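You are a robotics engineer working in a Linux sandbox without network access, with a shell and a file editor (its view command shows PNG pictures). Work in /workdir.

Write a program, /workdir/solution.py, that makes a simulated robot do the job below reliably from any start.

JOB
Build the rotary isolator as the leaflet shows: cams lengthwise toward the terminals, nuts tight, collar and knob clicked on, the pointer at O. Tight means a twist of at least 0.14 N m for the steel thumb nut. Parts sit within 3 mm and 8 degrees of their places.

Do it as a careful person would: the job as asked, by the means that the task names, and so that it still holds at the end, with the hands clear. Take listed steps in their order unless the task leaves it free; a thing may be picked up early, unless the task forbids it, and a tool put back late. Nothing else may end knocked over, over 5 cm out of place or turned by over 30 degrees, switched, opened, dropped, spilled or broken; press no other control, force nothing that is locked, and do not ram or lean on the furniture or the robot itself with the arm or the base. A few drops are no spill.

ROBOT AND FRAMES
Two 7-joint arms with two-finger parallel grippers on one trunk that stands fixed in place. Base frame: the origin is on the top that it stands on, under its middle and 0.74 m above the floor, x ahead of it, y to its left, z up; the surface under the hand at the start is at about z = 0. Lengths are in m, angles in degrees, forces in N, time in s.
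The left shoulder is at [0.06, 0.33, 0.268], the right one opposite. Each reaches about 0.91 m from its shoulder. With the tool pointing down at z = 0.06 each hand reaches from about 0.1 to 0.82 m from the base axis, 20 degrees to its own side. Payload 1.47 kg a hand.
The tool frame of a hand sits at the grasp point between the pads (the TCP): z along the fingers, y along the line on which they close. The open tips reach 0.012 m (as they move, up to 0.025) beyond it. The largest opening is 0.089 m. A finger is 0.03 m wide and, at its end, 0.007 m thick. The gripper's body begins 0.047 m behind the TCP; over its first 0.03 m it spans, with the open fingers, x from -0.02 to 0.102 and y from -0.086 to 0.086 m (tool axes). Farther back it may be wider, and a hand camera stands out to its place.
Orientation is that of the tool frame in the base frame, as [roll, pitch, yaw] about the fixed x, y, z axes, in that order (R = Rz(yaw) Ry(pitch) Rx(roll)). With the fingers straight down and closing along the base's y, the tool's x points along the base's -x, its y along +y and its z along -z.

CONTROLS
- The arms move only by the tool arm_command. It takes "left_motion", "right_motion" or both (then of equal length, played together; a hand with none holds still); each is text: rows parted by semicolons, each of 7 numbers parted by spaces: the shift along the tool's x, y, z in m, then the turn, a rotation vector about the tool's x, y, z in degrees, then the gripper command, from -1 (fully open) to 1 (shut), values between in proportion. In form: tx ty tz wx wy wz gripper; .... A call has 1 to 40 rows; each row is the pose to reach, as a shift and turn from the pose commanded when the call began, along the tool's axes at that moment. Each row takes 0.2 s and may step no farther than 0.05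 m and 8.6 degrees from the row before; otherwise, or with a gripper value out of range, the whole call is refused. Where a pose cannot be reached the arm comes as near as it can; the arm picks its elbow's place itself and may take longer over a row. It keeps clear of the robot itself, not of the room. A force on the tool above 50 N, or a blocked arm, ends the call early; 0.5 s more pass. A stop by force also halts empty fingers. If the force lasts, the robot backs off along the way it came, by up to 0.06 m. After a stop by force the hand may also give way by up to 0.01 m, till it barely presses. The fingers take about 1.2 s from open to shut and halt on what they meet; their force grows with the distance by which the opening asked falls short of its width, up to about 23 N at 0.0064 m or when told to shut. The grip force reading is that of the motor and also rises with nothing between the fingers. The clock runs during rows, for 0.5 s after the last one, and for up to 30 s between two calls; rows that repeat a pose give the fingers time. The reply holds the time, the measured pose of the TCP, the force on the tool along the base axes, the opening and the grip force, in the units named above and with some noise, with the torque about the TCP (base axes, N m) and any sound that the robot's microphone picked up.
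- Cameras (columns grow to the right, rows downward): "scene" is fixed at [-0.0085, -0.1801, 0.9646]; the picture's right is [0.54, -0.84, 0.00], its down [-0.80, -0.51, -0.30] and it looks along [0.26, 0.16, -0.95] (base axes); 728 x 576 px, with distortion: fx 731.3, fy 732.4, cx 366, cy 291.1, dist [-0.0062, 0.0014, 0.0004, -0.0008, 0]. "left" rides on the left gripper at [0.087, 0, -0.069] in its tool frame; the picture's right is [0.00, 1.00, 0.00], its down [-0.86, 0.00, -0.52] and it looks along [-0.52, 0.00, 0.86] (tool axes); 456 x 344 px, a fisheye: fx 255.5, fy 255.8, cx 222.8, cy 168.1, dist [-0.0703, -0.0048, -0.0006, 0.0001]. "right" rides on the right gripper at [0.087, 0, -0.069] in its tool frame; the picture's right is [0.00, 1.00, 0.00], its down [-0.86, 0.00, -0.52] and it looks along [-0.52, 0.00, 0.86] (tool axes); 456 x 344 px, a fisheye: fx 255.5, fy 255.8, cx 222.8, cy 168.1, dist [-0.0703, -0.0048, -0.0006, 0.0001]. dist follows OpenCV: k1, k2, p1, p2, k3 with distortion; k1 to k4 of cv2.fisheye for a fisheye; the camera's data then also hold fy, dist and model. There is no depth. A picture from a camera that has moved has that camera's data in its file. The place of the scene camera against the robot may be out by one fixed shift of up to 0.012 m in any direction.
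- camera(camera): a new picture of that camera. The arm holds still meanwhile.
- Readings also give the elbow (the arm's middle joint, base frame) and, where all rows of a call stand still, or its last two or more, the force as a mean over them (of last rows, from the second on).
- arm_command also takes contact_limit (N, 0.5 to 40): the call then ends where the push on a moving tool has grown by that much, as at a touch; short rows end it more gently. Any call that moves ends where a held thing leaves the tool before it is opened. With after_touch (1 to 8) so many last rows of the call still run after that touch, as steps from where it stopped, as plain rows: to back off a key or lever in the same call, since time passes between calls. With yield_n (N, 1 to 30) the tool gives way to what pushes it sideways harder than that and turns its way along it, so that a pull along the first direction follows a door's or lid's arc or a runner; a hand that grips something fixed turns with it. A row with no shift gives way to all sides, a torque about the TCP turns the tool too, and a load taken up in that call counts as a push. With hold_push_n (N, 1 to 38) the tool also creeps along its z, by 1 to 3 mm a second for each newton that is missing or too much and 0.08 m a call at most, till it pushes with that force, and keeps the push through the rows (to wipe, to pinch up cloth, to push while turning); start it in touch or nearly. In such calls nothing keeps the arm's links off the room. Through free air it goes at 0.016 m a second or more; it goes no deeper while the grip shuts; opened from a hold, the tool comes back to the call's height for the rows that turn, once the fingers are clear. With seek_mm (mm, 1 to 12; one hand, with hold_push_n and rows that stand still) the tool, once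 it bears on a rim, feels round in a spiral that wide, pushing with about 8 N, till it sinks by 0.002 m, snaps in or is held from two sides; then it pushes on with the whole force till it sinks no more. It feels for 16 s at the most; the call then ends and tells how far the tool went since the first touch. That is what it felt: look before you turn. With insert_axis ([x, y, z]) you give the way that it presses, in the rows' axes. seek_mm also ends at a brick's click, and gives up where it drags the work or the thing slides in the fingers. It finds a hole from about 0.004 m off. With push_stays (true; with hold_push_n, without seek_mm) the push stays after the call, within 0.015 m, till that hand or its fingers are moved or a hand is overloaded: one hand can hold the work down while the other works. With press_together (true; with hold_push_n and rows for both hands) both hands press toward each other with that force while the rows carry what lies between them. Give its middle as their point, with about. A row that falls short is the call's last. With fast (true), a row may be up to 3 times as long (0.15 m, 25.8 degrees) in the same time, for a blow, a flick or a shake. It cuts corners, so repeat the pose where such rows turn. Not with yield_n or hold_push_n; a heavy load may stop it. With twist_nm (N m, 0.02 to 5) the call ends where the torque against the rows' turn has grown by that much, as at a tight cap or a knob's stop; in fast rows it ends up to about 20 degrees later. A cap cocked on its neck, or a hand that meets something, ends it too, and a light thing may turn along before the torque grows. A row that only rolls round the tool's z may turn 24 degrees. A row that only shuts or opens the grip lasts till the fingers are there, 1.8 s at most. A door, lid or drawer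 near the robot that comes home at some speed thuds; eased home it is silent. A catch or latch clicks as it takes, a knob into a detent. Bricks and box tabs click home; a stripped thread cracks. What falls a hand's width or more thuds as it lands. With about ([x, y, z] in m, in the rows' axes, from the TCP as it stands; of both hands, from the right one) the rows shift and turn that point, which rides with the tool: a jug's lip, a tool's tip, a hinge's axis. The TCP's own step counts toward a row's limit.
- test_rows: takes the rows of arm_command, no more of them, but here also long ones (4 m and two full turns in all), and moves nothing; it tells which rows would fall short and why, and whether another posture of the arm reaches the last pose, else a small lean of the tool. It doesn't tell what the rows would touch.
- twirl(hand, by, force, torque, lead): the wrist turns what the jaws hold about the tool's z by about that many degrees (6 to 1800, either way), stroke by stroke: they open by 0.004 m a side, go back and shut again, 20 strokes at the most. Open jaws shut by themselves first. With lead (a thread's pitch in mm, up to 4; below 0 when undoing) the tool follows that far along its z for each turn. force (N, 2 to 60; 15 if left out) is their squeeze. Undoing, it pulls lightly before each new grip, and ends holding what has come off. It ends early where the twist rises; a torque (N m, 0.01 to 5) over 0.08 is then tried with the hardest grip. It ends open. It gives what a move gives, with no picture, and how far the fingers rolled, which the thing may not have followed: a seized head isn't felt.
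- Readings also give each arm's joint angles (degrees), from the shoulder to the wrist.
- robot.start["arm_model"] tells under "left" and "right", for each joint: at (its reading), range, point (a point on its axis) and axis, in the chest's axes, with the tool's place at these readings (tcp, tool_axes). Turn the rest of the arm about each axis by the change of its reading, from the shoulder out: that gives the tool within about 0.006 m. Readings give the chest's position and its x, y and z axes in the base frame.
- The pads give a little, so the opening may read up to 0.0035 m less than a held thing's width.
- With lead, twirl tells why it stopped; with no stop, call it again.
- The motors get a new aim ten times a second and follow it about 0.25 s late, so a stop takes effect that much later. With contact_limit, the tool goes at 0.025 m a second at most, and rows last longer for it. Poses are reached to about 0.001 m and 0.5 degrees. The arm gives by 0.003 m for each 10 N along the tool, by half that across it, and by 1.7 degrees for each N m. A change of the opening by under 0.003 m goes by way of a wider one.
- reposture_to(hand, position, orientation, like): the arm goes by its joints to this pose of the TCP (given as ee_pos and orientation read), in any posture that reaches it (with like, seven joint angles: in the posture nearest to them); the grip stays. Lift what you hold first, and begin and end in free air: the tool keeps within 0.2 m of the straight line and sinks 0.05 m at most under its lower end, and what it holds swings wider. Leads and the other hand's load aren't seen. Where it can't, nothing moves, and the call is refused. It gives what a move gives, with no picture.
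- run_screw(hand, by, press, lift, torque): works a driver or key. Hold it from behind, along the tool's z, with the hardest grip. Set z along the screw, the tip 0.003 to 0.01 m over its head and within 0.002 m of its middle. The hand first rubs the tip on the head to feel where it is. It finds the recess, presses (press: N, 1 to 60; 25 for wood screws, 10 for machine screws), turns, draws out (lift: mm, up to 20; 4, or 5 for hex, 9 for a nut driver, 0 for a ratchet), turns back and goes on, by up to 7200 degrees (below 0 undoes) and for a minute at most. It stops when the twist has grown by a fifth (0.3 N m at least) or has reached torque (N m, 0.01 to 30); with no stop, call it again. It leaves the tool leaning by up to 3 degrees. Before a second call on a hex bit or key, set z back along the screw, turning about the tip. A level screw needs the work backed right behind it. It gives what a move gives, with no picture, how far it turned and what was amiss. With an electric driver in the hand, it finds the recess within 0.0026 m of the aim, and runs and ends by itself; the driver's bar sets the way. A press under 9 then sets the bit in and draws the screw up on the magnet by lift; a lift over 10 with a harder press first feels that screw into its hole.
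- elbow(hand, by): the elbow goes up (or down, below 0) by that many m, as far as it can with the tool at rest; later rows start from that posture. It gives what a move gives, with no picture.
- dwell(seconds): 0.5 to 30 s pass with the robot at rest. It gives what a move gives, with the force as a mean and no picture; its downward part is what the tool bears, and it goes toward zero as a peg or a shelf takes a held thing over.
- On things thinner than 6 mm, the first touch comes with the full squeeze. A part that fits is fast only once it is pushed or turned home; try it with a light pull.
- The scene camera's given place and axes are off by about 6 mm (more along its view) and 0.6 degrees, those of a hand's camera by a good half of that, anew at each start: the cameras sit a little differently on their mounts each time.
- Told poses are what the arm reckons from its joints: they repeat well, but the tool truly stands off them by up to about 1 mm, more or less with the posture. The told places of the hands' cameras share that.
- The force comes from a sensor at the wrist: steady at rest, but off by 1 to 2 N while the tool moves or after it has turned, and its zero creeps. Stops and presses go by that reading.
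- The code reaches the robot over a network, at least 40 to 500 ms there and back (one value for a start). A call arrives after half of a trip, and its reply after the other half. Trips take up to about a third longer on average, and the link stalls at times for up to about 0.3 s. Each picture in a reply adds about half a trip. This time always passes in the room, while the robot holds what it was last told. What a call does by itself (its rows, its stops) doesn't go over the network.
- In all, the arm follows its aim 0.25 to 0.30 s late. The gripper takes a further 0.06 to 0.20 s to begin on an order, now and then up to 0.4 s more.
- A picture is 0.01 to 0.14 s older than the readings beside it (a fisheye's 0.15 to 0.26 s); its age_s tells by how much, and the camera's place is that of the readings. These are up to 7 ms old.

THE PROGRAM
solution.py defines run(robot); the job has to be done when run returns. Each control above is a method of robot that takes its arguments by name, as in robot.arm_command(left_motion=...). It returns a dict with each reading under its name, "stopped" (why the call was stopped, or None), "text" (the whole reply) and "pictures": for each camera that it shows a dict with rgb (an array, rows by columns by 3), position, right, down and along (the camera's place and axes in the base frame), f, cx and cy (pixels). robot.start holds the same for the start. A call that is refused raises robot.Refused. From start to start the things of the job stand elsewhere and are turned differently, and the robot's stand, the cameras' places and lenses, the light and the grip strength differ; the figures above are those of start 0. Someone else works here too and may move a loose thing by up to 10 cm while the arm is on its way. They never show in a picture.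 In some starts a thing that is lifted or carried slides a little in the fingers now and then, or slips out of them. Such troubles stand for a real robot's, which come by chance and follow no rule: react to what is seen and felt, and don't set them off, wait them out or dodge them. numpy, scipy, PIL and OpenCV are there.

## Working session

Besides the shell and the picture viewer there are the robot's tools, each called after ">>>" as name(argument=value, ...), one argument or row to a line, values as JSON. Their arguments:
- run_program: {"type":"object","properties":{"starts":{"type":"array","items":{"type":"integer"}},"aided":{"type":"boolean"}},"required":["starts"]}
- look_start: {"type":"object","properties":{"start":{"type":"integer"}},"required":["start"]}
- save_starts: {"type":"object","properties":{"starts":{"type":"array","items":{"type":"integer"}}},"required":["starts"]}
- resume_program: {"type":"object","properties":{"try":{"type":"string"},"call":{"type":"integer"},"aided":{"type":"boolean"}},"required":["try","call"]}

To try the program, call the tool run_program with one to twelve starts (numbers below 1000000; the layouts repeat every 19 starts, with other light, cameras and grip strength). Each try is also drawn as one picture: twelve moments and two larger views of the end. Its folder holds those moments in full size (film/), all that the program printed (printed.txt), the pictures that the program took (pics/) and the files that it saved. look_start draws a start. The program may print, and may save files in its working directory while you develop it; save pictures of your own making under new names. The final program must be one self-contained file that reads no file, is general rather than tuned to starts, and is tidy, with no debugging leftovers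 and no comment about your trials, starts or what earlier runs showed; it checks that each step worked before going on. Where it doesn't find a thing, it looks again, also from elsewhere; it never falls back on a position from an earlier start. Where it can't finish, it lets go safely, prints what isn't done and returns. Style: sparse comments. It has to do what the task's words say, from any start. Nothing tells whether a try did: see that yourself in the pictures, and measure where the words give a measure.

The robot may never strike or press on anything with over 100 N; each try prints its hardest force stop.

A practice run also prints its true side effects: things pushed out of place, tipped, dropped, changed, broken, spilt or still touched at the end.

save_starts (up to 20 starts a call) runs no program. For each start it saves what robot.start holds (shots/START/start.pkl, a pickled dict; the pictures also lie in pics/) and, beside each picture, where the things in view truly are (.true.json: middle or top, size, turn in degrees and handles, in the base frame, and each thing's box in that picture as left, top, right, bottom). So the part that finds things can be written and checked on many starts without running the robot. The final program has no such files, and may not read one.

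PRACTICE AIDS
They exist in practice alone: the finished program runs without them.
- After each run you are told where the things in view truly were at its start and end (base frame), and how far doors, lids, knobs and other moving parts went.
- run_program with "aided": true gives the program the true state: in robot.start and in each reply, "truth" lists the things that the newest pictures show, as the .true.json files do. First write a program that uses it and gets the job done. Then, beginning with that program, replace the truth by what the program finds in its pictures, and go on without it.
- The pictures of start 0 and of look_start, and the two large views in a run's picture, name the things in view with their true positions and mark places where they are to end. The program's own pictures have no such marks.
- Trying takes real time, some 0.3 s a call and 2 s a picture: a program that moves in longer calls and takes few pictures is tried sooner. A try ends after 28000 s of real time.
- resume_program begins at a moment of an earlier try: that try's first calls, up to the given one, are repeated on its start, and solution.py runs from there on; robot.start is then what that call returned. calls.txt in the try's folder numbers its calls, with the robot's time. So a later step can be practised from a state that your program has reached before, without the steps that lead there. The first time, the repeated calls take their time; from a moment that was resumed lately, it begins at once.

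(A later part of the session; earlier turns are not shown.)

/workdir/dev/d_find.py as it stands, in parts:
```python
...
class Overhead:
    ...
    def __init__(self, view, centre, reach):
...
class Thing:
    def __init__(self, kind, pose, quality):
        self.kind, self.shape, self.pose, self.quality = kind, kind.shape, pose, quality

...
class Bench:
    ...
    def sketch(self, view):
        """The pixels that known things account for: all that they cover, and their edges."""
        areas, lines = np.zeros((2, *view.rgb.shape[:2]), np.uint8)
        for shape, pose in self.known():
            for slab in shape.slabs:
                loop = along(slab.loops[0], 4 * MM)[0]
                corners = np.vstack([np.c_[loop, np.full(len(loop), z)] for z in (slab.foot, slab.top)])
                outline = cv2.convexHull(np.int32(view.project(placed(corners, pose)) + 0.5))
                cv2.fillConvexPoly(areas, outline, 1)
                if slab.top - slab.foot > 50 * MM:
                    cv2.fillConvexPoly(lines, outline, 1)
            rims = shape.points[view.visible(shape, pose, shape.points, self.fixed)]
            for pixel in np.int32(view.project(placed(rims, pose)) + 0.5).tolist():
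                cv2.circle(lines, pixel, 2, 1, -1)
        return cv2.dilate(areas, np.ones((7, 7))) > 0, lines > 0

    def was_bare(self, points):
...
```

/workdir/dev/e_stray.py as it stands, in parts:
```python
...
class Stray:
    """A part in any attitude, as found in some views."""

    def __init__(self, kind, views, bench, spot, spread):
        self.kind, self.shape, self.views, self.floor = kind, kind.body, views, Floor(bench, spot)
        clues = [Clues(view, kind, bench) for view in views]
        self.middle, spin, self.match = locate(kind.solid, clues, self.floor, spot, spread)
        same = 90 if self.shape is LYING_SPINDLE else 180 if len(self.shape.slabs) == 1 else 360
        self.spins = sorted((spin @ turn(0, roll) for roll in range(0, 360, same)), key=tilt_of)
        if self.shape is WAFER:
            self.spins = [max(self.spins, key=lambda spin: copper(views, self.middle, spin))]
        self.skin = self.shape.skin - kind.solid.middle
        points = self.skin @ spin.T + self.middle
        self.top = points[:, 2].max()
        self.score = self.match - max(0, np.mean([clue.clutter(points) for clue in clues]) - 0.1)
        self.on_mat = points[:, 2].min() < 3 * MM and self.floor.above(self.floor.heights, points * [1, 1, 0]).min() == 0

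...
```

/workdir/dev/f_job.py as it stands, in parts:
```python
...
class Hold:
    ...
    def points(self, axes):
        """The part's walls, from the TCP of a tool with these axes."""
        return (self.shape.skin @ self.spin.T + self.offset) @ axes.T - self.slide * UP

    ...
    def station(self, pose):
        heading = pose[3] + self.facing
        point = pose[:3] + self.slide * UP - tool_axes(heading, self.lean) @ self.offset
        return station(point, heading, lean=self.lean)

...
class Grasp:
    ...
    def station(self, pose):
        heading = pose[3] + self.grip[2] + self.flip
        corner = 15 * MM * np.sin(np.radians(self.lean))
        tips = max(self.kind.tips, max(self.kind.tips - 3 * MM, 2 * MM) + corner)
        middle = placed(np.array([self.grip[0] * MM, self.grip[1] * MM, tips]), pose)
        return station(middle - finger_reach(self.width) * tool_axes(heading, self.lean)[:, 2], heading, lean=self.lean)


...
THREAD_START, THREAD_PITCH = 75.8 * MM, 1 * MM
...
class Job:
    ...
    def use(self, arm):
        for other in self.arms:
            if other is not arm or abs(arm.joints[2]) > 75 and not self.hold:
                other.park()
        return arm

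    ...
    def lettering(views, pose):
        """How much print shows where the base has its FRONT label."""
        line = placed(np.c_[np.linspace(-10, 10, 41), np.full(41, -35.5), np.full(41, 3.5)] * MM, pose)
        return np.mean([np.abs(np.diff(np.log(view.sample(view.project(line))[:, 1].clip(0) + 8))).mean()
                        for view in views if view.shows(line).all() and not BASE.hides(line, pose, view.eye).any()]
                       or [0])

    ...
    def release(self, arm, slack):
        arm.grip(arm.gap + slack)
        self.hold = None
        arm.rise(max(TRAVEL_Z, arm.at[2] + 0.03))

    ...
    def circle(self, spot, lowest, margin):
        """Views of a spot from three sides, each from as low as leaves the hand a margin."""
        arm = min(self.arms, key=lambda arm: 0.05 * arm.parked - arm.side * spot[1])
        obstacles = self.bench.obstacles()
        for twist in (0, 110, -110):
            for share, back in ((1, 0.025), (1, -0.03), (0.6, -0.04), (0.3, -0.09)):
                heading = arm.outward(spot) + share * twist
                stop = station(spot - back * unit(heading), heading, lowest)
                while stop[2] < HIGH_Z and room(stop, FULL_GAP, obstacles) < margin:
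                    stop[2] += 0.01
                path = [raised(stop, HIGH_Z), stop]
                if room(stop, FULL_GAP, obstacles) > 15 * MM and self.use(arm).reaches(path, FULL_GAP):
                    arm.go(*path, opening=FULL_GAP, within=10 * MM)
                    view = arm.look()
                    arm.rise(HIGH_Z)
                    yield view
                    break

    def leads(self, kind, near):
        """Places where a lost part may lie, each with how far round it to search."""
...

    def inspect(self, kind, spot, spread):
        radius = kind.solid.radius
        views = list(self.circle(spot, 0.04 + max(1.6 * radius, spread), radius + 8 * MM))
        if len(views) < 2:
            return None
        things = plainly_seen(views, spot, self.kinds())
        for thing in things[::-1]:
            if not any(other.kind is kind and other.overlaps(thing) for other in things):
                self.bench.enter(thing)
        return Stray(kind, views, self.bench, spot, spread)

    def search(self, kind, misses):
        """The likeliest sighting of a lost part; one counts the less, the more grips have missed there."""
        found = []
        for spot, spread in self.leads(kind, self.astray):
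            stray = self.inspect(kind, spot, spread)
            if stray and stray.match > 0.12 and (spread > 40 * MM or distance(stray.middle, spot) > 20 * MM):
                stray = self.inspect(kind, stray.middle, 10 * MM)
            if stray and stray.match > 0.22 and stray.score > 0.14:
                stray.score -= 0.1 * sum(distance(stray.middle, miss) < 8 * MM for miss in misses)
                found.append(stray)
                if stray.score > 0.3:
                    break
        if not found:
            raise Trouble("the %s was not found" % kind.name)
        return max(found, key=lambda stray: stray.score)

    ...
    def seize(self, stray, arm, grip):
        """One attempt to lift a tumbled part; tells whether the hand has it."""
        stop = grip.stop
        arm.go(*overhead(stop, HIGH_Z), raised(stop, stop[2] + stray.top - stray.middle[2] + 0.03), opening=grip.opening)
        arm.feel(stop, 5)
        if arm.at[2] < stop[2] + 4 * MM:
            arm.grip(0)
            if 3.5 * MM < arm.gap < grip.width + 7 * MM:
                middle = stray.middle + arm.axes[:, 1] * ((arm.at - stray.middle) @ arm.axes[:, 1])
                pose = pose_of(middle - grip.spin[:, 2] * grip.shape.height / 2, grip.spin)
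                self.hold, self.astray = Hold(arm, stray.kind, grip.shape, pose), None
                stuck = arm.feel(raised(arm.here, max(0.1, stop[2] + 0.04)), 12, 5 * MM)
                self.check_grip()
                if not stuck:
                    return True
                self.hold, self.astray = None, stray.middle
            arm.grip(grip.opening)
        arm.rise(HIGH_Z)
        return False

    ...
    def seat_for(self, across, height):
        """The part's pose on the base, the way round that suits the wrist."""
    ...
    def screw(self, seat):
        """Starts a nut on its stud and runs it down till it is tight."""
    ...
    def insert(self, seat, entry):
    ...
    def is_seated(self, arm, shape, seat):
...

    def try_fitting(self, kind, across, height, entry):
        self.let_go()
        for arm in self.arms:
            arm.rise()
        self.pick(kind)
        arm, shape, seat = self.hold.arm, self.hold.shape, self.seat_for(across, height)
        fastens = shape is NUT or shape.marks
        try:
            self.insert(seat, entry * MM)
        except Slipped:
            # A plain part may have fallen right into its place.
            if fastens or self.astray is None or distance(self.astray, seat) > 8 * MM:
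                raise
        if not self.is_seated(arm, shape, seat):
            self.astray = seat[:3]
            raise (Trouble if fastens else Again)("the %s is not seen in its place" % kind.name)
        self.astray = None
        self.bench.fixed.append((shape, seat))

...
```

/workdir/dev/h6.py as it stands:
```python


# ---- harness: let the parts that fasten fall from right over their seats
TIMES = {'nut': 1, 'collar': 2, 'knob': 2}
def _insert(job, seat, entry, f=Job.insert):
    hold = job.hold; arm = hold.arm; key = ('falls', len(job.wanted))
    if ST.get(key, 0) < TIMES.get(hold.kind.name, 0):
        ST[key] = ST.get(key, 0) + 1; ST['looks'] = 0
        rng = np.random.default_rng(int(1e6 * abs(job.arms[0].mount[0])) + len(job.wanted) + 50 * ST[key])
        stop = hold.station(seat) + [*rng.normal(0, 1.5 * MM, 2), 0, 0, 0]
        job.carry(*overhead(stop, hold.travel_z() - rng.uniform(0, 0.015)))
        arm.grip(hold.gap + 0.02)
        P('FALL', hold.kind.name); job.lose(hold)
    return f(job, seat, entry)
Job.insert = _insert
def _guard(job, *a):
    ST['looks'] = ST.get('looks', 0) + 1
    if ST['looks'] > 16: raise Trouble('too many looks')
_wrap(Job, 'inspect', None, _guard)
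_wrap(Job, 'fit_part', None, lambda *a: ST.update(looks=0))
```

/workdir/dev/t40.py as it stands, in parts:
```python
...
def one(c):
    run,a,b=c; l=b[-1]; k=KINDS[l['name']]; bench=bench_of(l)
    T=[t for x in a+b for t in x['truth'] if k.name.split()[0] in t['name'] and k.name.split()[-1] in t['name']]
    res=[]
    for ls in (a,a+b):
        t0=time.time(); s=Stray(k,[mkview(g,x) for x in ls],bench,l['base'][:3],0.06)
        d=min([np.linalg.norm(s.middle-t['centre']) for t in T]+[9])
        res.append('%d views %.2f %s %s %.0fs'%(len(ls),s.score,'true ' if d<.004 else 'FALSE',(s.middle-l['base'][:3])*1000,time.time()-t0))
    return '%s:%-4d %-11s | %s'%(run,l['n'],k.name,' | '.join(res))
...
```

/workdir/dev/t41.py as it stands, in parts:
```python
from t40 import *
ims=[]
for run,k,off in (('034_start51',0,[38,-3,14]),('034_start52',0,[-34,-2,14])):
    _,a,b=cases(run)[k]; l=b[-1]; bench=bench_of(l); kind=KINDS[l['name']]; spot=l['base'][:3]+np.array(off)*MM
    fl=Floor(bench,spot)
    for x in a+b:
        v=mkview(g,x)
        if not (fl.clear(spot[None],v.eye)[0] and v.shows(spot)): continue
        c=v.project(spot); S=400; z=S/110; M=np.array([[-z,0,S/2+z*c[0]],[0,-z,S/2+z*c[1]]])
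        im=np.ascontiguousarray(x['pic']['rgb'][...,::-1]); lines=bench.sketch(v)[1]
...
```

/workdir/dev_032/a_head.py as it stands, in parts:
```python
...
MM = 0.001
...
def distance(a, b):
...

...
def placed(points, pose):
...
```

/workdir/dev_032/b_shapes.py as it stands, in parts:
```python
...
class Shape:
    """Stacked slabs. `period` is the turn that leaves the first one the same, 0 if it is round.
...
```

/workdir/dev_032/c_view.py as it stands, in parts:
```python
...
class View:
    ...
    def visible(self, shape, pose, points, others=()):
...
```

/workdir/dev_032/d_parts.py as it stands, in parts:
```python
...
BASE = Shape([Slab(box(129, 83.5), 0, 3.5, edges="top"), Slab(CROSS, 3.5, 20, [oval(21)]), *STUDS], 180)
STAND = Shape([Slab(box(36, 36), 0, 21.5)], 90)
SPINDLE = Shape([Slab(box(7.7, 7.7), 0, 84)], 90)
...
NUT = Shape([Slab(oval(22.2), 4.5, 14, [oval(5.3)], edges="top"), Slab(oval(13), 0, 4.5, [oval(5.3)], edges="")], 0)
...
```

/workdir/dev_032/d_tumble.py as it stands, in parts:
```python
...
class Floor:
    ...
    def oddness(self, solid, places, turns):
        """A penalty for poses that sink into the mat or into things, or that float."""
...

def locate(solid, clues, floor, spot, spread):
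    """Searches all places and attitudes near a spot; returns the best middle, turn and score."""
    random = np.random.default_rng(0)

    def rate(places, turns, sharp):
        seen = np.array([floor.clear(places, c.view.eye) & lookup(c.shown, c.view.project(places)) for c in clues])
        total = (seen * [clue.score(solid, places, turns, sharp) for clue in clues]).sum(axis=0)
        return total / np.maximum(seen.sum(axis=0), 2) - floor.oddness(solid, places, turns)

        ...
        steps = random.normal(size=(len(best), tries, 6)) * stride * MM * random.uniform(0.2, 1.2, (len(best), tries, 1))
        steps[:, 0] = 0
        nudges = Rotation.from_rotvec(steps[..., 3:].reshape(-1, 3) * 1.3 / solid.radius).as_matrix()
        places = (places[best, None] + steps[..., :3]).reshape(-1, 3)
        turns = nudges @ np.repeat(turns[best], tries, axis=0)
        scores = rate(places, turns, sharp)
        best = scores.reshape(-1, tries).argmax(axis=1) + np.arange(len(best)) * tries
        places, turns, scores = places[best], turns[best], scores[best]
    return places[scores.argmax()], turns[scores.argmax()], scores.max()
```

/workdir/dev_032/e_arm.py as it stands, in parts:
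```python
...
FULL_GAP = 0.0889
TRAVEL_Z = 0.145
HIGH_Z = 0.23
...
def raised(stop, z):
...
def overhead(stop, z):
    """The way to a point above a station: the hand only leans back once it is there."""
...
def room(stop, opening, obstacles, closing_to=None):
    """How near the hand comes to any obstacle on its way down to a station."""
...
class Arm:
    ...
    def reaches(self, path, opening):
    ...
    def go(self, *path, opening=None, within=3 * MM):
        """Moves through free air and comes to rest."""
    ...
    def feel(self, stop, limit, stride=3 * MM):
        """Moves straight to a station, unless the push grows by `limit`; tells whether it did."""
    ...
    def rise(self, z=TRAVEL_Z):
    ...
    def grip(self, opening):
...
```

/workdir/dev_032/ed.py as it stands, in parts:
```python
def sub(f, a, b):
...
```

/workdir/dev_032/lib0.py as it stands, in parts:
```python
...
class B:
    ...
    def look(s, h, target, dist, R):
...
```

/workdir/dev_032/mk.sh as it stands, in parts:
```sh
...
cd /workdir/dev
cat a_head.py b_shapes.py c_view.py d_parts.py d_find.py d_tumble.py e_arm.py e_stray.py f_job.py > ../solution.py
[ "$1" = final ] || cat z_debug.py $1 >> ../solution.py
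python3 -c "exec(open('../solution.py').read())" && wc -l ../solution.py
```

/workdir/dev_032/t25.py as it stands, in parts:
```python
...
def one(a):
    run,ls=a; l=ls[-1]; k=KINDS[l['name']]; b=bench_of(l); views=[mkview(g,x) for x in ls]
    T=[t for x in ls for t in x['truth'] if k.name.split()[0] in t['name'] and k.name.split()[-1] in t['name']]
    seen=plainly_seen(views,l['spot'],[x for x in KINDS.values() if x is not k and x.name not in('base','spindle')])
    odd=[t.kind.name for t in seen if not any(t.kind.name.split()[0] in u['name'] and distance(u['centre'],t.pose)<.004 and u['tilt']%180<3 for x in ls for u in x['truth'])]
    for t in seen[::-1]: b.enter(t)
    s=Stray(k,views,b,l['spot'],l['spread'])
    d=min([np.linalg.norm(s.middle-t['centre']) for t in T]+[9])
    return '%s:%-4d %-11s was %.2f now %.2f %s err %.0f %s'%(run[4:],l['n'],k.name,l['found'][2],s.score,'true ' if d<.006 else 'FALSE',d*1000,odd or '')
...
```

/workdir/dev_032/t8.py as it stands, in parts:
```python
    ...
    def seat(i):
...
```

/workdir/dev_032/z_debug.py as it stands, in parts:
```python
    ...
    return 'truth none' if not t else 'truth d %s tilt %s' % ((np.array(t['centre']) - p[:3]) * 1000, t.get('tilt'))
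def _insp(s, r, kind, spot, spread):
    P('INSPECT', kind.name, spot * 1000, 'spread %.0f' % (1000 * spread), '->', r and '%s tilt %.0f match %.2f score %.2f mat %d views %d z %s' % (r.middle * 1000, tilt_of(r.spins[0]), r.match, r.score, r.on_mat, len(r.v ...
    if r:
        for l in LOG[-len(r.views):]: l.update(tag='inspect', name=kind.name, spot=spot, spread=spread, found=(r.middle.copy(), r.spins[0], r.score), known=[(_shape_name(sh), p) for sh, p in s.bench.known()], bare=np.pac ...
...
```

```bash
cd /workdir/dev; cat > /tmp/e1.py <<'EOF'
from ed import *
# C: guarded descents
sub('f_job.py','''                path = [raised(stop, HIGH_Z), stop]
                if room(stop, FULL_GAP, obstacles) > 15 * MM and self.use(arm).reaches(path, FULL_GAP):
                    arm.go(*path, opening=FULL_GAP, within=10 * MM)
                    view = arm.look()
                    arm.rise(HIGH_Z)
                    yield view
                    break
''','''                above = raised(stop, HIGH_Z)
                if room(stop, FULL_GAP, obstacles) > 15 * MM and self.use(arm).reaches([above, stop], FULL_GAP):
                    arm.go(above, opening=FULL_GAP, within=10 * MM)
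                    if stop[2] < HIGH_Z and arm.feel(stop, 5):
                        arm.rise(arm.at[2] + 0.02)
                    view = arm.look()
                    arm.rise(HIGH_Z)
                    yield view
                    break
''')
sub('f_job.py','''        arm.go(*overhead(stop, HIGH_Z), raised(stop, stop[2] + stray.top - stray.middle[2] + 0.03), opening=grip.opening)
        arm.feel(stop, 5)
        if arm.at[2] < stop[2] + 4 * MM:
''','''        arm.go(*overhead(stop, HIGH_Z), opening=grip.opening)
        if not arm.feel(raised(stop, stop[2] + stray.top - stray.middle[2] + 0.03), 5):
            arm.feel(stop, 5)
        if arm.at[2] < stop[2] + 4 * MM:
''')
# A: nut fallen onto its stud
sub('f_job.py','''    def try_fitting(self, kind, across, height, entry):
''','''    def retake_nut(self, hold, seat):
        """Grips a nut again that has fallen right onto its thread; tells whether it had."""
        arm, perch, hold.slide = hold.arm, seat + [0, 0, THREAD_START - seat[2], 0, 0, 0], 0.0
        stop = hold.station(perch)
        arm.go(raised(stop, TRAVEL_Z), opening=FULL_GAP)
        if not self.is_seated(arm, NUT, perch):
            return False
        arm.go(raised(stop, TRAVEL_Z), opening=hold.gap + 12 * MM, within=0.7 * MM)
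        if not arm.feel(stop, 5):
            arm.grip(0)
            if abs(arm.gap - hold.gap) < 2.5 * MM:
                self.hold, self.astray = hold, None
                return True
        self.release(arm, 7 * MM)
        return False

    def try_fitting(self, kind, across, height, entry):
''')
sub('f_job.py','''        arm, shape, seat = self.hold.arm, self.hold.shape, self.seat_for(across, height)
        fastens = shape is NUT or shape.marks
        try:
            self.insert(seat, entry * MM)
        except Slipped:
            # A plain part may have fallen right into its place.
            if fastens or self.astray is None or distance(self.astray, seat) > 8 * MM:
                raise
''','''        hold, seat = self.hold, self.seat_for(across, height)
        arm, shape = hold.arm, hold.shape
        fastens = shape is NUT or shape.marks
        try:
            self.insert(seat, entry * MM)
        except Slipped:
            # The part may have fallen right into its place.
            miss = np.inf if self.astray is None else distance(self.astray, seat)
            if shape is NUT and miss < 30 * MM and self.retake_nut(hold, seat):
                self.screw(seat)
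                self.release(arm, 6 * MM)
            elif fastens or miss > 8 * MM:
                raise
''')
# B: misses go into the search itself; the label's print is not evidence
sub('f_job.py','''    def inspect(self, kind, spot, spread):''','''    def inspect(self, kind, spot, spread, misses):''')
sub('f_job.py','''        return Stray(kind, views, self.bench, spot, spread)''','''        return Stray(kind, views, self.bench, spot, spread, misses)''')
sub('f_job.py','''        """The likeliest sighting of a lost part; one counts the less, the more grips have missed there."""
        found = []
        for spot, spread in self.leads(kind, self.astray):
            stray = self.inspect(kind, spot, spread)
            if stray and stray.match > 0.12 and (spread > 40 * MM or distance(stray.middle, spot) > 20 * MM):
                stray = self.inspect(kind, stray.middle, 10 * MM)
            if stray and stray.match > 0.22 and stray.score > 0.14:
                stray.score -= 0.1 * sum(distance(stray.middle, miss) < 8 * MM for miss in misses)
                found.append(stray)
''','''        """The likeliest sighting of a lost part."""
        found = []
        for spot, spread in self.leads(kind, self.astray):
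            stray = self.inspect(kind, spot, spread, misses)
            if stray and stray.match > 0.12 and (spread > 40 * MM or distance(stray.middle, spot) > 20 * MM):
                stray = self.inspect(kind, stray.middle, 10 * MM, misses)
            if stray and stray.match > 0.22 and stray.score > 0.14:
                stray.score -= discount(stray.middle, misses)
                found.append(stray)
''')
sub('e_stray.py','''    def __init__(self, kind, views, bench, spot, spread):''','''    def __init__(self, kind, views, bench, spot, spread, misses):''')
sub('e_stray.py','''locate(kind.solid, clues, self.floor, spot, spread)''','''locate(kind.solid, clues, self.floor, spot, spread, misses)''')
sub('d_tumble.py','''def locate(solid, clues, floor, spot, spread):''','''def discount(places, misses):
    """A sighting counts the less, the more grips have missed there."""
    return 0.1 * sum(np.linalg.norm((places - miss)[..., :2], axis=-1) < 8 * MM for miss in misses)


def locate(solid, clues, floor, spot, spread, misses):''')
sub('d_tumble.py','''        return total / np.maximum(seen.sum(axis=0), 2) - floor.oddness(solid, places, turns)''','''        return total / np.maximum(seen.sum(axis=0), 2) - floor.oddness(solid, places, turns) - discount(places, misses)''')
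sub('d_tumble.py','''    return places[scores.argmax()], turns[scores.argmax()], scores.max()''','''    best = scores.argmax()
    return places[best], turns[best], scores[best] + discount(places[best], misses)''')
sub('d_parts.py','''STAND = Shape(''','''LABEL = np.c_[np.linspace(-10, 10, 41), np.full(41, -35.5), np.full(41, 3.5)] * MM
STAND = Shape(''')
sub('f_job.py','''        line = placed(np.c_[np.linspace(-10, 10, 41), np.full(41, -35.5), np.full(41, 3.5)] * MM, pose)
''','''        line = placed(LABEL, pose)
''')
sub('d_find.py','''            rims = shape.points[view.visible(shape, pose, shape.points, self.fixed)]
''','''            rims = shape.points
            if shape is BASE:
                rims = np.vstack([rims, *(LABEL * [1.3, 1, 1] + [0, y * MM, 0] for y in range(-4, 5, 2))])
            rims = rims[view.visible(shape, pose, rims, self.fixed)]
''')
sub('z_debug.py','def _insp(s, r, kind, spot, spread):','def _insp(s, r, kind, spot, spread, misses):')
sub('t40.py',"l['base'][:3],0.06)","l['base'][:3],0.06,[])")
sub('t25.py',"l['spot'],l['spread'])","l['spot'],l['spread'],[])")
EOF
PYTHONPATH=. python3 /tmp/e1.py && ./mk.sh h6.py; export OMP_NUM_THREADS=1 OPENBLAS_NUM_THREADS=1; timeout 200 python3 t41.py
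```

```text
14Traceback (most recent call last):
  File "/tmp/e1.py", line 103, in <module>
    sub('d_parts.py','''STAND = Shape(''','''LABEL = np.c_[np.linspace(-10, 10, 41), np.full(41, -35.5), np.full(41, 3.5)] * MM
    ~~~^^^^^^^^^^^^^^^^^^^^^^^^^^^^^^^^^^^^^^^^^^^^^^^^^^^^^^^^^^^^^^^^^^^^^^^^^^^^^^^^^^^^^^^^^^^^^^^^^^^^^^^^^^^^^^^^^^^^^^^^
    STAND = Shape(''')
    ^^^^^^^^^^^^^^^^^^
  File "/workdir/dev/ed.py", line 2, in sub
    s = open(f).read(); assert s.count(a) == 1, (f, a, s.count(a)); open(f, 'w').write(s.replace(a, b))
                               ^^^^^^^^^^^^^^^
AssertionError: ('d_parts.py', 'STAND = Shape(', 2)
```

View /workdir/v/a.png

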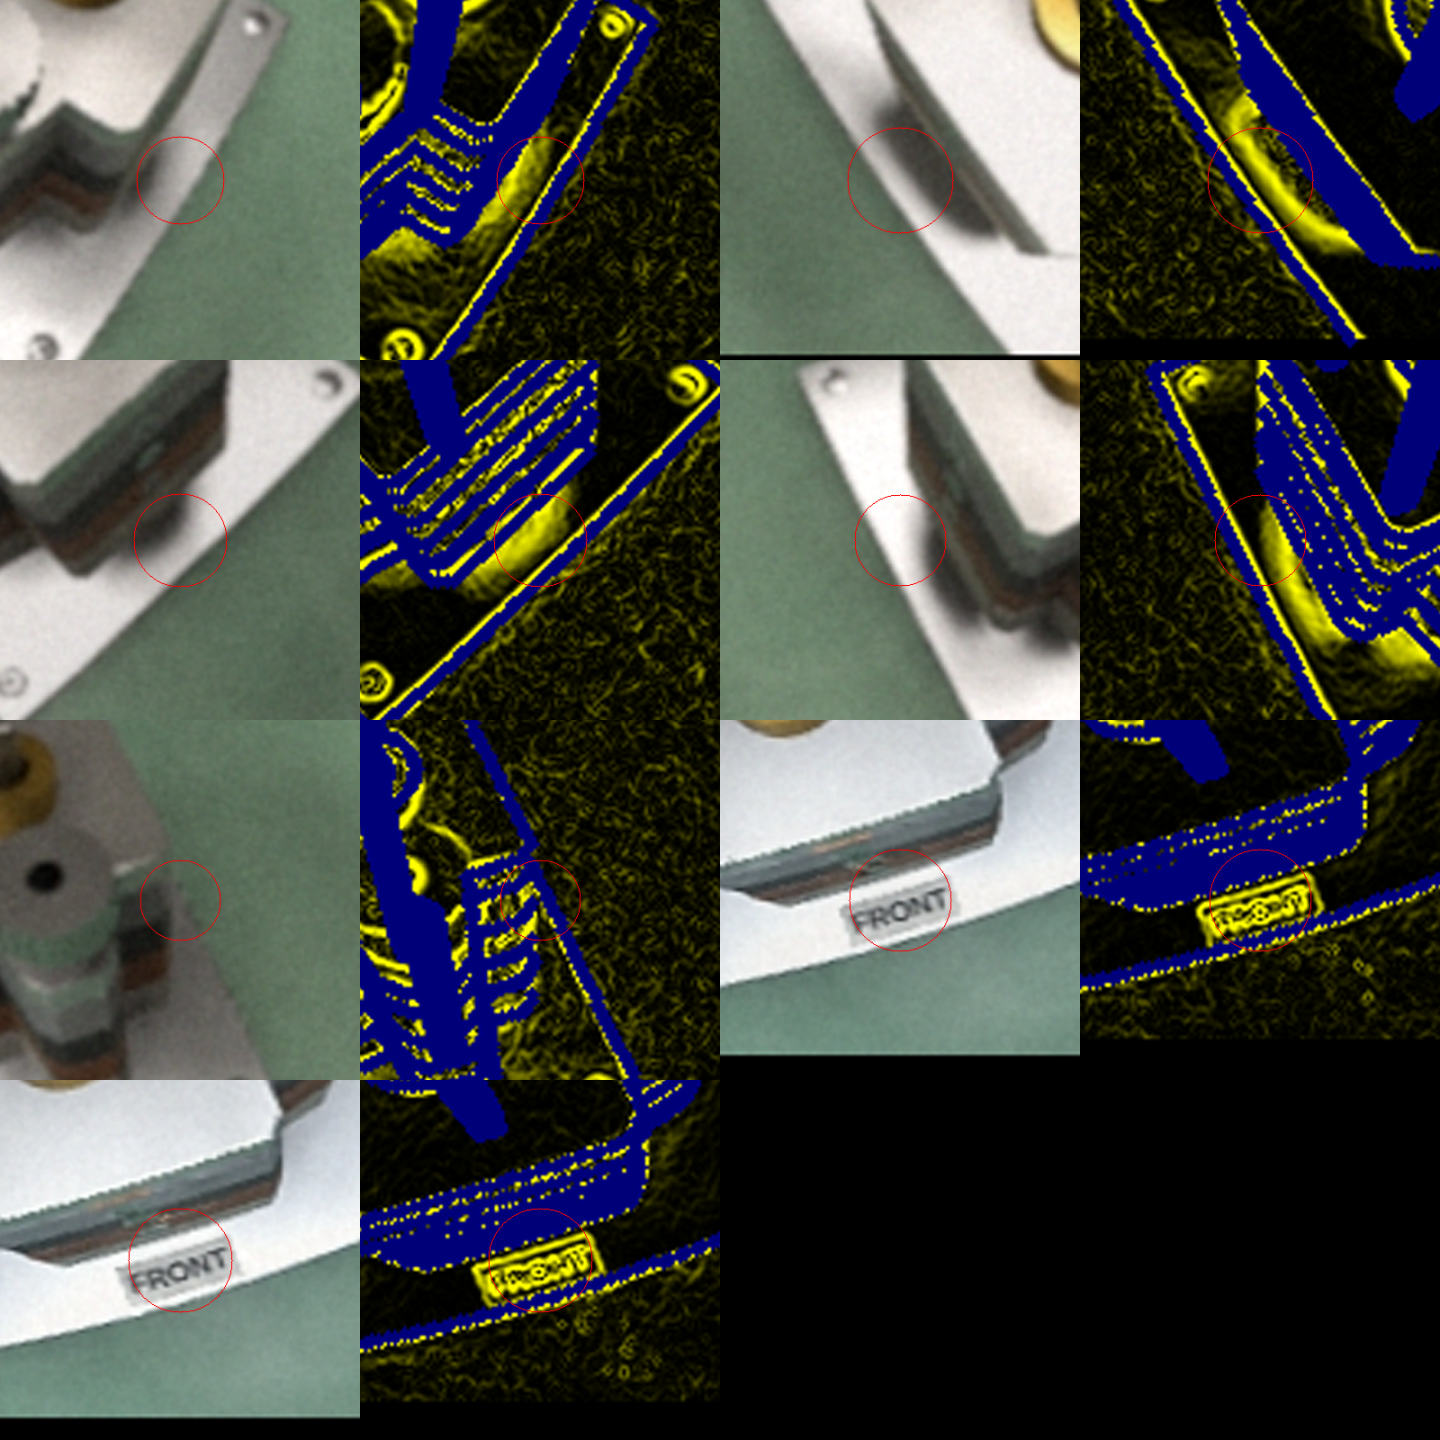

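```bash
cd /workdir/dev; cat > /tmp/e2.py <<'EOF'
from ed import *
sub('d_parts.py','''\nSTAND = Shape(''','''\nLABEL = np.c_[np.linspace(-10, 10, 41), np.full(41, -35.5), np.full(41, 3.5)] * MM\nSTAND = Shape(''')
sub('f_job.py','''        line = placed(np.c_[np.linspace(-10, 10, 41), np.full(41, -35.5), np.full(41, 3.5)] * MM, pose)
''','''        line = placed(LABEL, pose)
''')
sub('d_find.py','''            rims = shape.points[view.visible(shape, pose, shape.points, self.fixed)]
''','''            rims = shape.points
            if shape is BASE:
                rims = np.vstack([rims, *(LABEL * [1.3, 1, 1] + [0, y * MM, 0] for y in range(-4, 6))])
            rims = rims[view.visible(shape, pose, rims, self.fixed)]
''')
sub('z_debug.py','def _insp(s, r, kind, spot, spread):','def _insp(s, r, kind, spot, spread, misses):')
sub('t40.py',"l['base'][:3],0.06)","l['base'][:3],0.06,[])")
sub('t25.py',"l['spot'],l['spread'])","l['spot'],l['spread'],[])")
EOF
PYTHONPATH=. python3 /tmp/e2.py && ./mk.sh h6.py; export OMP_NUM_THREADS=1 OPENBLAS_NUM_THREADS=1; timeout 500 python3 t40.py 034_start5{1,2,3,4} 032_start4{7,8,9}
```

```text
1947 ../solution.py
034_start51:347  nut         | 3 views 0.49 FALSE [38.  5. 13.] 12s | 6 views 0.30 true  [  0. -38.  84.] 21s
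034_start51:406  nut         | 3 views 0.33 FALSE [36. 11. 15.] 12s | 6 views 0.29 true  [  0. -38.  84.] 22s
034_start52:393  nut         | 3 views 0.37 true  [  0. -38.  83.] 12s | 6 views 0.35 true  [  0. -38.  84.] 21s
034_start52:439  nut         | 3 views 0.37 true  [  0. -38.  84.] 12s | 6 views 0.38 true  [  0. -38.  84.] 22s
034_start53:379  nut         | 3 views 0.21 FALSE [  1. -23.  86.] 12s | 6 views 0.16 true  [  6. -27.  82.] 20s
034_start53:407  nut         | 3 views 0.12 true  [  6. -27.  82.] 12s | 6 views 0.16 true  [  6. -28.  82.] 19s
034_start54:360  nut         | 3 views 0.52 true  [-21. -17.  78.] 11s | 6 views 0.33 true  [-20. -17.  78.] 19s
034_start54:388  nut         | 3 views 0.45 true  [-20. -17.  78.] 11s | 6 views 0.37 true  [-21. -17.  78.] 20s
032_start47:431  grey wafer  | 3 views 0.52 true  [-4.  0. 81.] 14s | 6 views 0.46 true  [-4. -0. 80.] 24s
032_start48:384  top plate   | 3 views 0.43 true  [-6.  0. 79.] 14s | 6 views 0.41 true  [-6.  1. 79.] 24s
032_start48:412  top plate   | 3 views 0.44 true  [-6.  0. 79.] 15s | 6 views 0.40 true  [-6.  1. 79.] 22s
032_start49:617  collar      | 3 views 0.34 true  [-0. -0. 83.] 15s | 6 views 0.37 true  [-0. -0. 83.] 21s
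032_start49:656  collar      | 3 views 0.38 true  [-0. -0. 83.] 13s | 6 views 0.28 true  [-0. -0. 83.] 16s
```

>>> run_program(
  starts=[55,56,57,58],
  aided=true,
)

```text
start 55: the program ran to its end; ended at 2142 s after 1063 calls; force stops 0; side effects: none; picture: runs/035_start55/film.png
truly, at the start (base frame, m): square spindle middle [0.415, -0.095, 0.046], turned -90.0 degrees; brown contact wafer middle [0.464, 0.268, 0.007], turned 64.0 degrees; white cam middle [0.205, -0.065, 0.007], turned 42.0 degrees; black contact wafer middle [0.136, 0.21, 0.007], turned -130.0 degrees; white cam middle [0.148, -0.044, 0.007], turned -40.0 degrees; grey contact wafer middle [0.226, 0.043, 0.007], turned 134.0 degrees; white cam middle [0.207, -0.238, 0.007], turned 145.0 degrees; top plate middle [0.356, 0.23, 0.004], turned 59.0 degrees; brass bush middle [0.124, -0.127, 0.008], turned -144.0 degrees; steel thumb nut middle [0.315, -0.139, 0.007], turned -2.0 degrees; steel thumb nut middle [0.332, -0.201, 0.007], turned 49.0 degrees; orange collar middle [0.44, -0.179, 0.011], turned -76.0 degrees; red pointer knob middle [0.41, -0.304, 0.016], turned -138.0 degrees; detent hub middle [0.325, 0.02, 0.012], turned to 0.0 degrees (shut 0.0, open 90.0); yellow lead middle [0.342, -0.478, 0.003]; leaflet middle [0.606, -0.051, 0.133], turned -95.0 degrees
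truly, at the end (base frame, m): brown contact wafer middle [0.325, 0.02, 0.027], turned -90.0 degrees; black contact wafer middle [0.325, 0.02, 0.041], turned 90.0 degrees; grey contact wafer middle [0.325, 0.02, 0.055], turned 90.0 degrees; top plate middle [0.325, 0.02, 0.066], turned -90.0 degrees; steel thumb nut middle [0.325, 0.058, 0.077], turned 50.0 degrees; steel thumb nut middle [0.325, -0.018, 0.077], turned 96.0 degrees; orange collar middle [0.325, 0.02, 0.081], turned -90.0 degrees; red pointer knob middle [0.325, 0.02, 0.097], turned -90.0 degrees; red plug middle [0.223, -0.404, 0.006], turned -90.0 degrees; yellow plug middle [0.223, -0.454, 0.006], turned -90.0 degrees; red plug middle [0.223, -0.356, 0.006], turned -90.0 degrees; red lead middle [0.342, -0.38, 0.003]; yellow plug middle [0.223, -0.502, 0.006], turned -90.0 degrees; yellow lead middle [0.342, -0.478, 0.003]; red scrap tray middle [0.14, 0.68, 0.015], turned -90.0 degrees; wiring chart middle [0.559, -0.69, 0.133], turned -90.0 degrees
truly, parts that move: detent hub turns from 0 (shut) to 90 (open) degrees: 0 at the start, 0 to 0 on the way, 0 at the end
Trying again: the spindle is not seen in its place.
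Trying again: the nut slipped out of the fingers.
Trying again: the collar slipped out of the fingers.
Trying again: the collar slipped out of the fingers.
Trying again: the knob slipped out of the fingers.
Trying again: the knob slipped out of the fingers.
Stopped: the knob was not found. Not done: knob.

start 56: the program ran to its end; ended at 2176 s after 1009 calls; force stops 0; side effects: none; picture: runs/035_start56/film.png
truly, at the start (base frame, m): square spindle middle [0.415, 0.005, 0.046], turned -90.0 degrees; brown contact wafer middle [0.418, 0.384, 0.007], turned 5.0 degrees; white cam middle [0.304, -0.001, 0.007], turned 93.0 degrees; black contact wafer middle [0.203, 0.119, 0.007], turned -68.0 degrees; white cam middle [0.141, 0.034, 0.007], turned 174.0 degrees; grey contact wafer middle [0.26, 0.321, 0.007], turned 47.0 degrees; white cam middle [0.245, -0.192, 0.007], turned 105.0 degrees; top plate middle [0.437, 0.209, 0.004], turned 129.0 degrees; brass bush middle [0.166, 0.228, 0.008], turned -174.0 degrees; steel thumb nut middle [0.356, -0.094, 0.007], turned -87.0 degrees; steel thumb nut middle [0.291, -0.142, 0.007], turned -174.0 degrees; orange collar middle [0.435, -0.071, 0.011], turned -46.0 degrees; red pointer knob middle [0.364, -0.177, 0.016], turned -87.0 degrees; leaflet middle [0.606, 0.121, 0.133], turned -90.0 degrees; detent hub middle [0.325, 0.12, 0.012], turned to 0.0 degrees (shut 0.0, open 90.0); red lead middle [0.342, -0.28, 0.003]
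truly, at the end (base frame, m): square spindle middle [0.325, 0.12, 0.05], turned -89.0 degrees; brown contact wafer middle [0.325, 0.12, 0.027], turned -90.0 degrees; black contact wafer middle [0.325, 0.12, 0.041], turned -90.0 degrees; grey contact wafer middle [0.325, 0.12, 0.055], turned -90.0 degrees; top plate middle [0.325, 0.12, 0.066], turned 90.0 degrees; brass bush middle [0.325, 0.12, 0.07], turned 89.0 degrees; steel thumb nut middle [0.325, 0.158, 0.077], turned -71.0 degrees; steel thumb nut middle [0.325, 0.082, 0.077], turned 128.0 degrees; orange collar middle [0.2, 0.115, 0.011], turned -57.0 degrees; red pointer knob middle [0.364, -0.177, 0.016], turned -87.0 degrees; yellow plug middle [0.223, -0.402, 0.006], turned -90.0 degrees; yellow plug middle [0.223, -0.354, 0.006], turned -90.0 degrees; yellow lead middle [0.342, -0.378, 0.003]; red plug middle [0.223, -0.304, 0.006], turned -90.0 degrees; red lead middle [0.342, -0.28, 0.003]; red plug middle [0.223, -0.256, 0.006], turned -90.0 degrees
truly, parts that move: detent hub turns from 0 (shut) to 90 (open) degrees: 0 at the start, 0 to 0 on the way, 0 at the end
Trying again: the grey wafer slipped out of the fingers.
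Trying again: the top plate slipped out of the fingers.
Trying again: the nut slipped out of the fingers.
Trying again: the collar slipped out of the fingers.
Trying again: the collar slipped out of the fingers.
Trying again: the collar did not click on.
Trying again: the collar did not click on.
Trying again: the collar did not click on.
Trying again: the collar did not click on.
Trying again: the collar did not click on.
Trying again: the collar did not click on.
Trying again: the collar did not click on.
Trying again: the collar did not click on.
Stopped: the collar could not be fitted. Not done: collar, knob.

start 57: the program ran to its end; ended at 1900 s after 922 calls; force stops 0; side effects: none; picture: runs/035_start57/film.png
truly, at the start (base frame, m): square spindle middle [0.415, -0.095, 0.046], turned -90.0 degrees; brown contact wafer middle [0.37, 0.249, 0.007], turned -178.0 degrees; white cam middle [0.191, -0.058, 0.007], turned -138.0 degrees; black contact wafer middle [0.297, 0.155, 0.007], turned 25.0 degrees; white cam middle [0.29, -0.19, 0.007], turned 110.0 degrees; grey contact wafer middle [0.421, 0.067, 0.007], turned -77.0 degrees; white cam middle [0.292, -0.262, 0.007], turned 85.0 degrees; top plate middle [0.089, 0.215, 0.004], turned 91.0 degrees; brass bush middle [0.202, 0.083, 0.008], turned -123.0 degrees; steel thumb nut middle [0.301, -0.089, 0.007], turned -51.0 degrees; steel thumb nut middle [0.242, -0.085, 0.007], turned 40.0 degrees; orange collar middle [0.389, -0.184, 0.011], turned -107.0 degrees; red pointer knob middle [0.365, -0.298, 0.016], turned -79.0 degrees; leaflet middle [0.58, -0.022, 0.133], turned -92.0 degrees; red lead middle [0.342, -0.38, 0.003]; yellow lead middle [0.342, -0.478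, 0.003]
truly, at the end (base frame, m): brown contact wafer middle [0.325, 0.02, 0.027], turned 90.0 degrees; black contact wafer middle [0.325, 0.02, 0.041], turned -90.0 degrees; grey contact wafer middle [0.325, 0.02, 0.055], turned -90.0 degrees; top plate middle [0.325, 0.02, 0.066], turned 90.0 degrees; steel thumb nut middle [0.325, -0.018, 0.077], turned 93.0 degrees; steel thumb nut middle [0.325, 0.058, 0.077], turned -2.0 degrees; orange collar middle [0.325, 0.02, 0.081], turned -90.0 degrees; red pointer knob middle [0.325, 0.02, 0.098], turned -92.0 degrees; red plug middle [0.223, -0.404, 0.006], turned -90.0 degrees; yellow plug middle [0.223, -0.454, 0.006], turned -90.0 degrees; red plug middle [0.223, -0.356, 0.006], turned -90.0 degrees; red lead middle [0.342, -0.38, 0.003]; yellow plug middle [0.223, -0.502, 0.006], turned -90.0 degrees; yellow lead middle [0.342, -0.478, 0.003]; red scrap tray middle [0.14, 0.68, 0.015], turned -90.0 degrees; wiring chart middle [0.559, -0.69, 0.133], turned -90.0 degrees
truly, parts that move: detent hub turns from 0 (shut) to 90 (open) degrees: 0 at the start, 0 to 0 on the way, 0 at the end
Trying again: the nut slipped out of the fingers.
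Trying again: the collar slipped out of the fingers.
Trying again: the collar slipped out of the fingers.
Trying again: the knob slipped out of the fingers.
Stopped: the knob was not found. Not done: knob.

start 58: the program ran to its end; ended at 2158 s after 1101 calls; force stops 0; side effects: none; picture: runs/035_start58/film.png
truly, at the start (base frame, m): square spindle middle [0.415, -0.095, 0.046], turned -90.0 degrees; brown contact wafer middle [0.412, 0.281, 0.007], turned -118.0 degrees; white cam middle [0.17, -0.049, 0.007], turned 155.0 degrees; black contact wafer middle [0.203, 0.313, 0.007], turned 53.0 degrees; white cam middle [0.164, -0.096, 0.007], turned -53.0 degrees; grey contact wafer middle [0.234, -0.012, 0.007], turned -88.0 degrees; white cam middle [0.096, -0.232, 0.007], turned 109.0 degrees; top plate middle [0.425, 0.1, 0.004], turned 155.0 degrees; brass bush middle [0.123, 0.17, 0.008], turned 4.0 degrees; steel thumb nut middle [0.359, -0.159, 0.007], turned 144.0 degrees; steel thumb nut middle [0.428, -0.313, 0.007], turned 103.0 degrees; orange collar middle [0.43, -0.18, 0.011], turned -76.0 degrees; red pointer knob middle [0.297, -0.144, 0.016], turned 14.0 degrees; detent hub middle [0.325, 0.02, 0.012], turned to 0.0 degrees (shut 0.0, open 90.0); leaflet middle [0.619, 0.032, 0.133], turned -88.0 degrees; red lead middle [0.342, -0.38, 0.003]
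truly, at the end (base frame, m): brown contact wafer middle [0.325, 0.02, 0.027], turned 90.0 degrees; black contact wafer middle [0.325, 0.02, 0.041], turned -90.0 degrees; grey contact wafer middle [0.325, 0.02, 0.055], turned -90.0 degrees; top plate middle [0.326, 0.02, 0.066], turned 90.0 degrees; steel thumb nut middle [0.325, 0.058, 0.077], turned -79.0 degrees; steel thumb nut middle [0.325, -0.018, 0.077], turned -171.0 degrees; orange collar middle [0.326, 0.02, 0.081], turned -90.0 degrees; red pointer knob middle [0.325, 0.02, 0.098], turned -90.0 degrees; red plug middle [0.223, -0.404, 0.006], turned -90.0 degrees; yellow plug middle [0.223, -0.454, 0.006], turned -90.0 degrees; red plug middle [0.223, -0.356, 0.006], turned -90.0 degrees; red lead middle [0.342, -0.38, 0.003]; yellow plug middle [0.223, -0.502, 0.006], turned -90.0 degrees; yellow lead middle [0.342, -0.478, 0.003]; red scrap tray middle [0.14, 0.68, 0.015], turned -90.0 degrees; wiring chart middle [0.559, -0.69, 0.133], turned -90.0 degrees
truly, parts that move: detent hub turns from 0 (shut) to 90 (open) degrees: 0 at the start, 0 to 0 on the way, 0 at the end
Trying again: the nut slipped out of the fingers.
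Trying again: the nut slipped out of the fingers.
Trying again: the nut slipped out of the fingers.
Trying again: the collar slipped out of the fingers.
Trying again: the collar slipped out of the fingers.
Trying again: the knob slipped out of the fingers.
Stopped: the knob was not found. Not done: knob.
```

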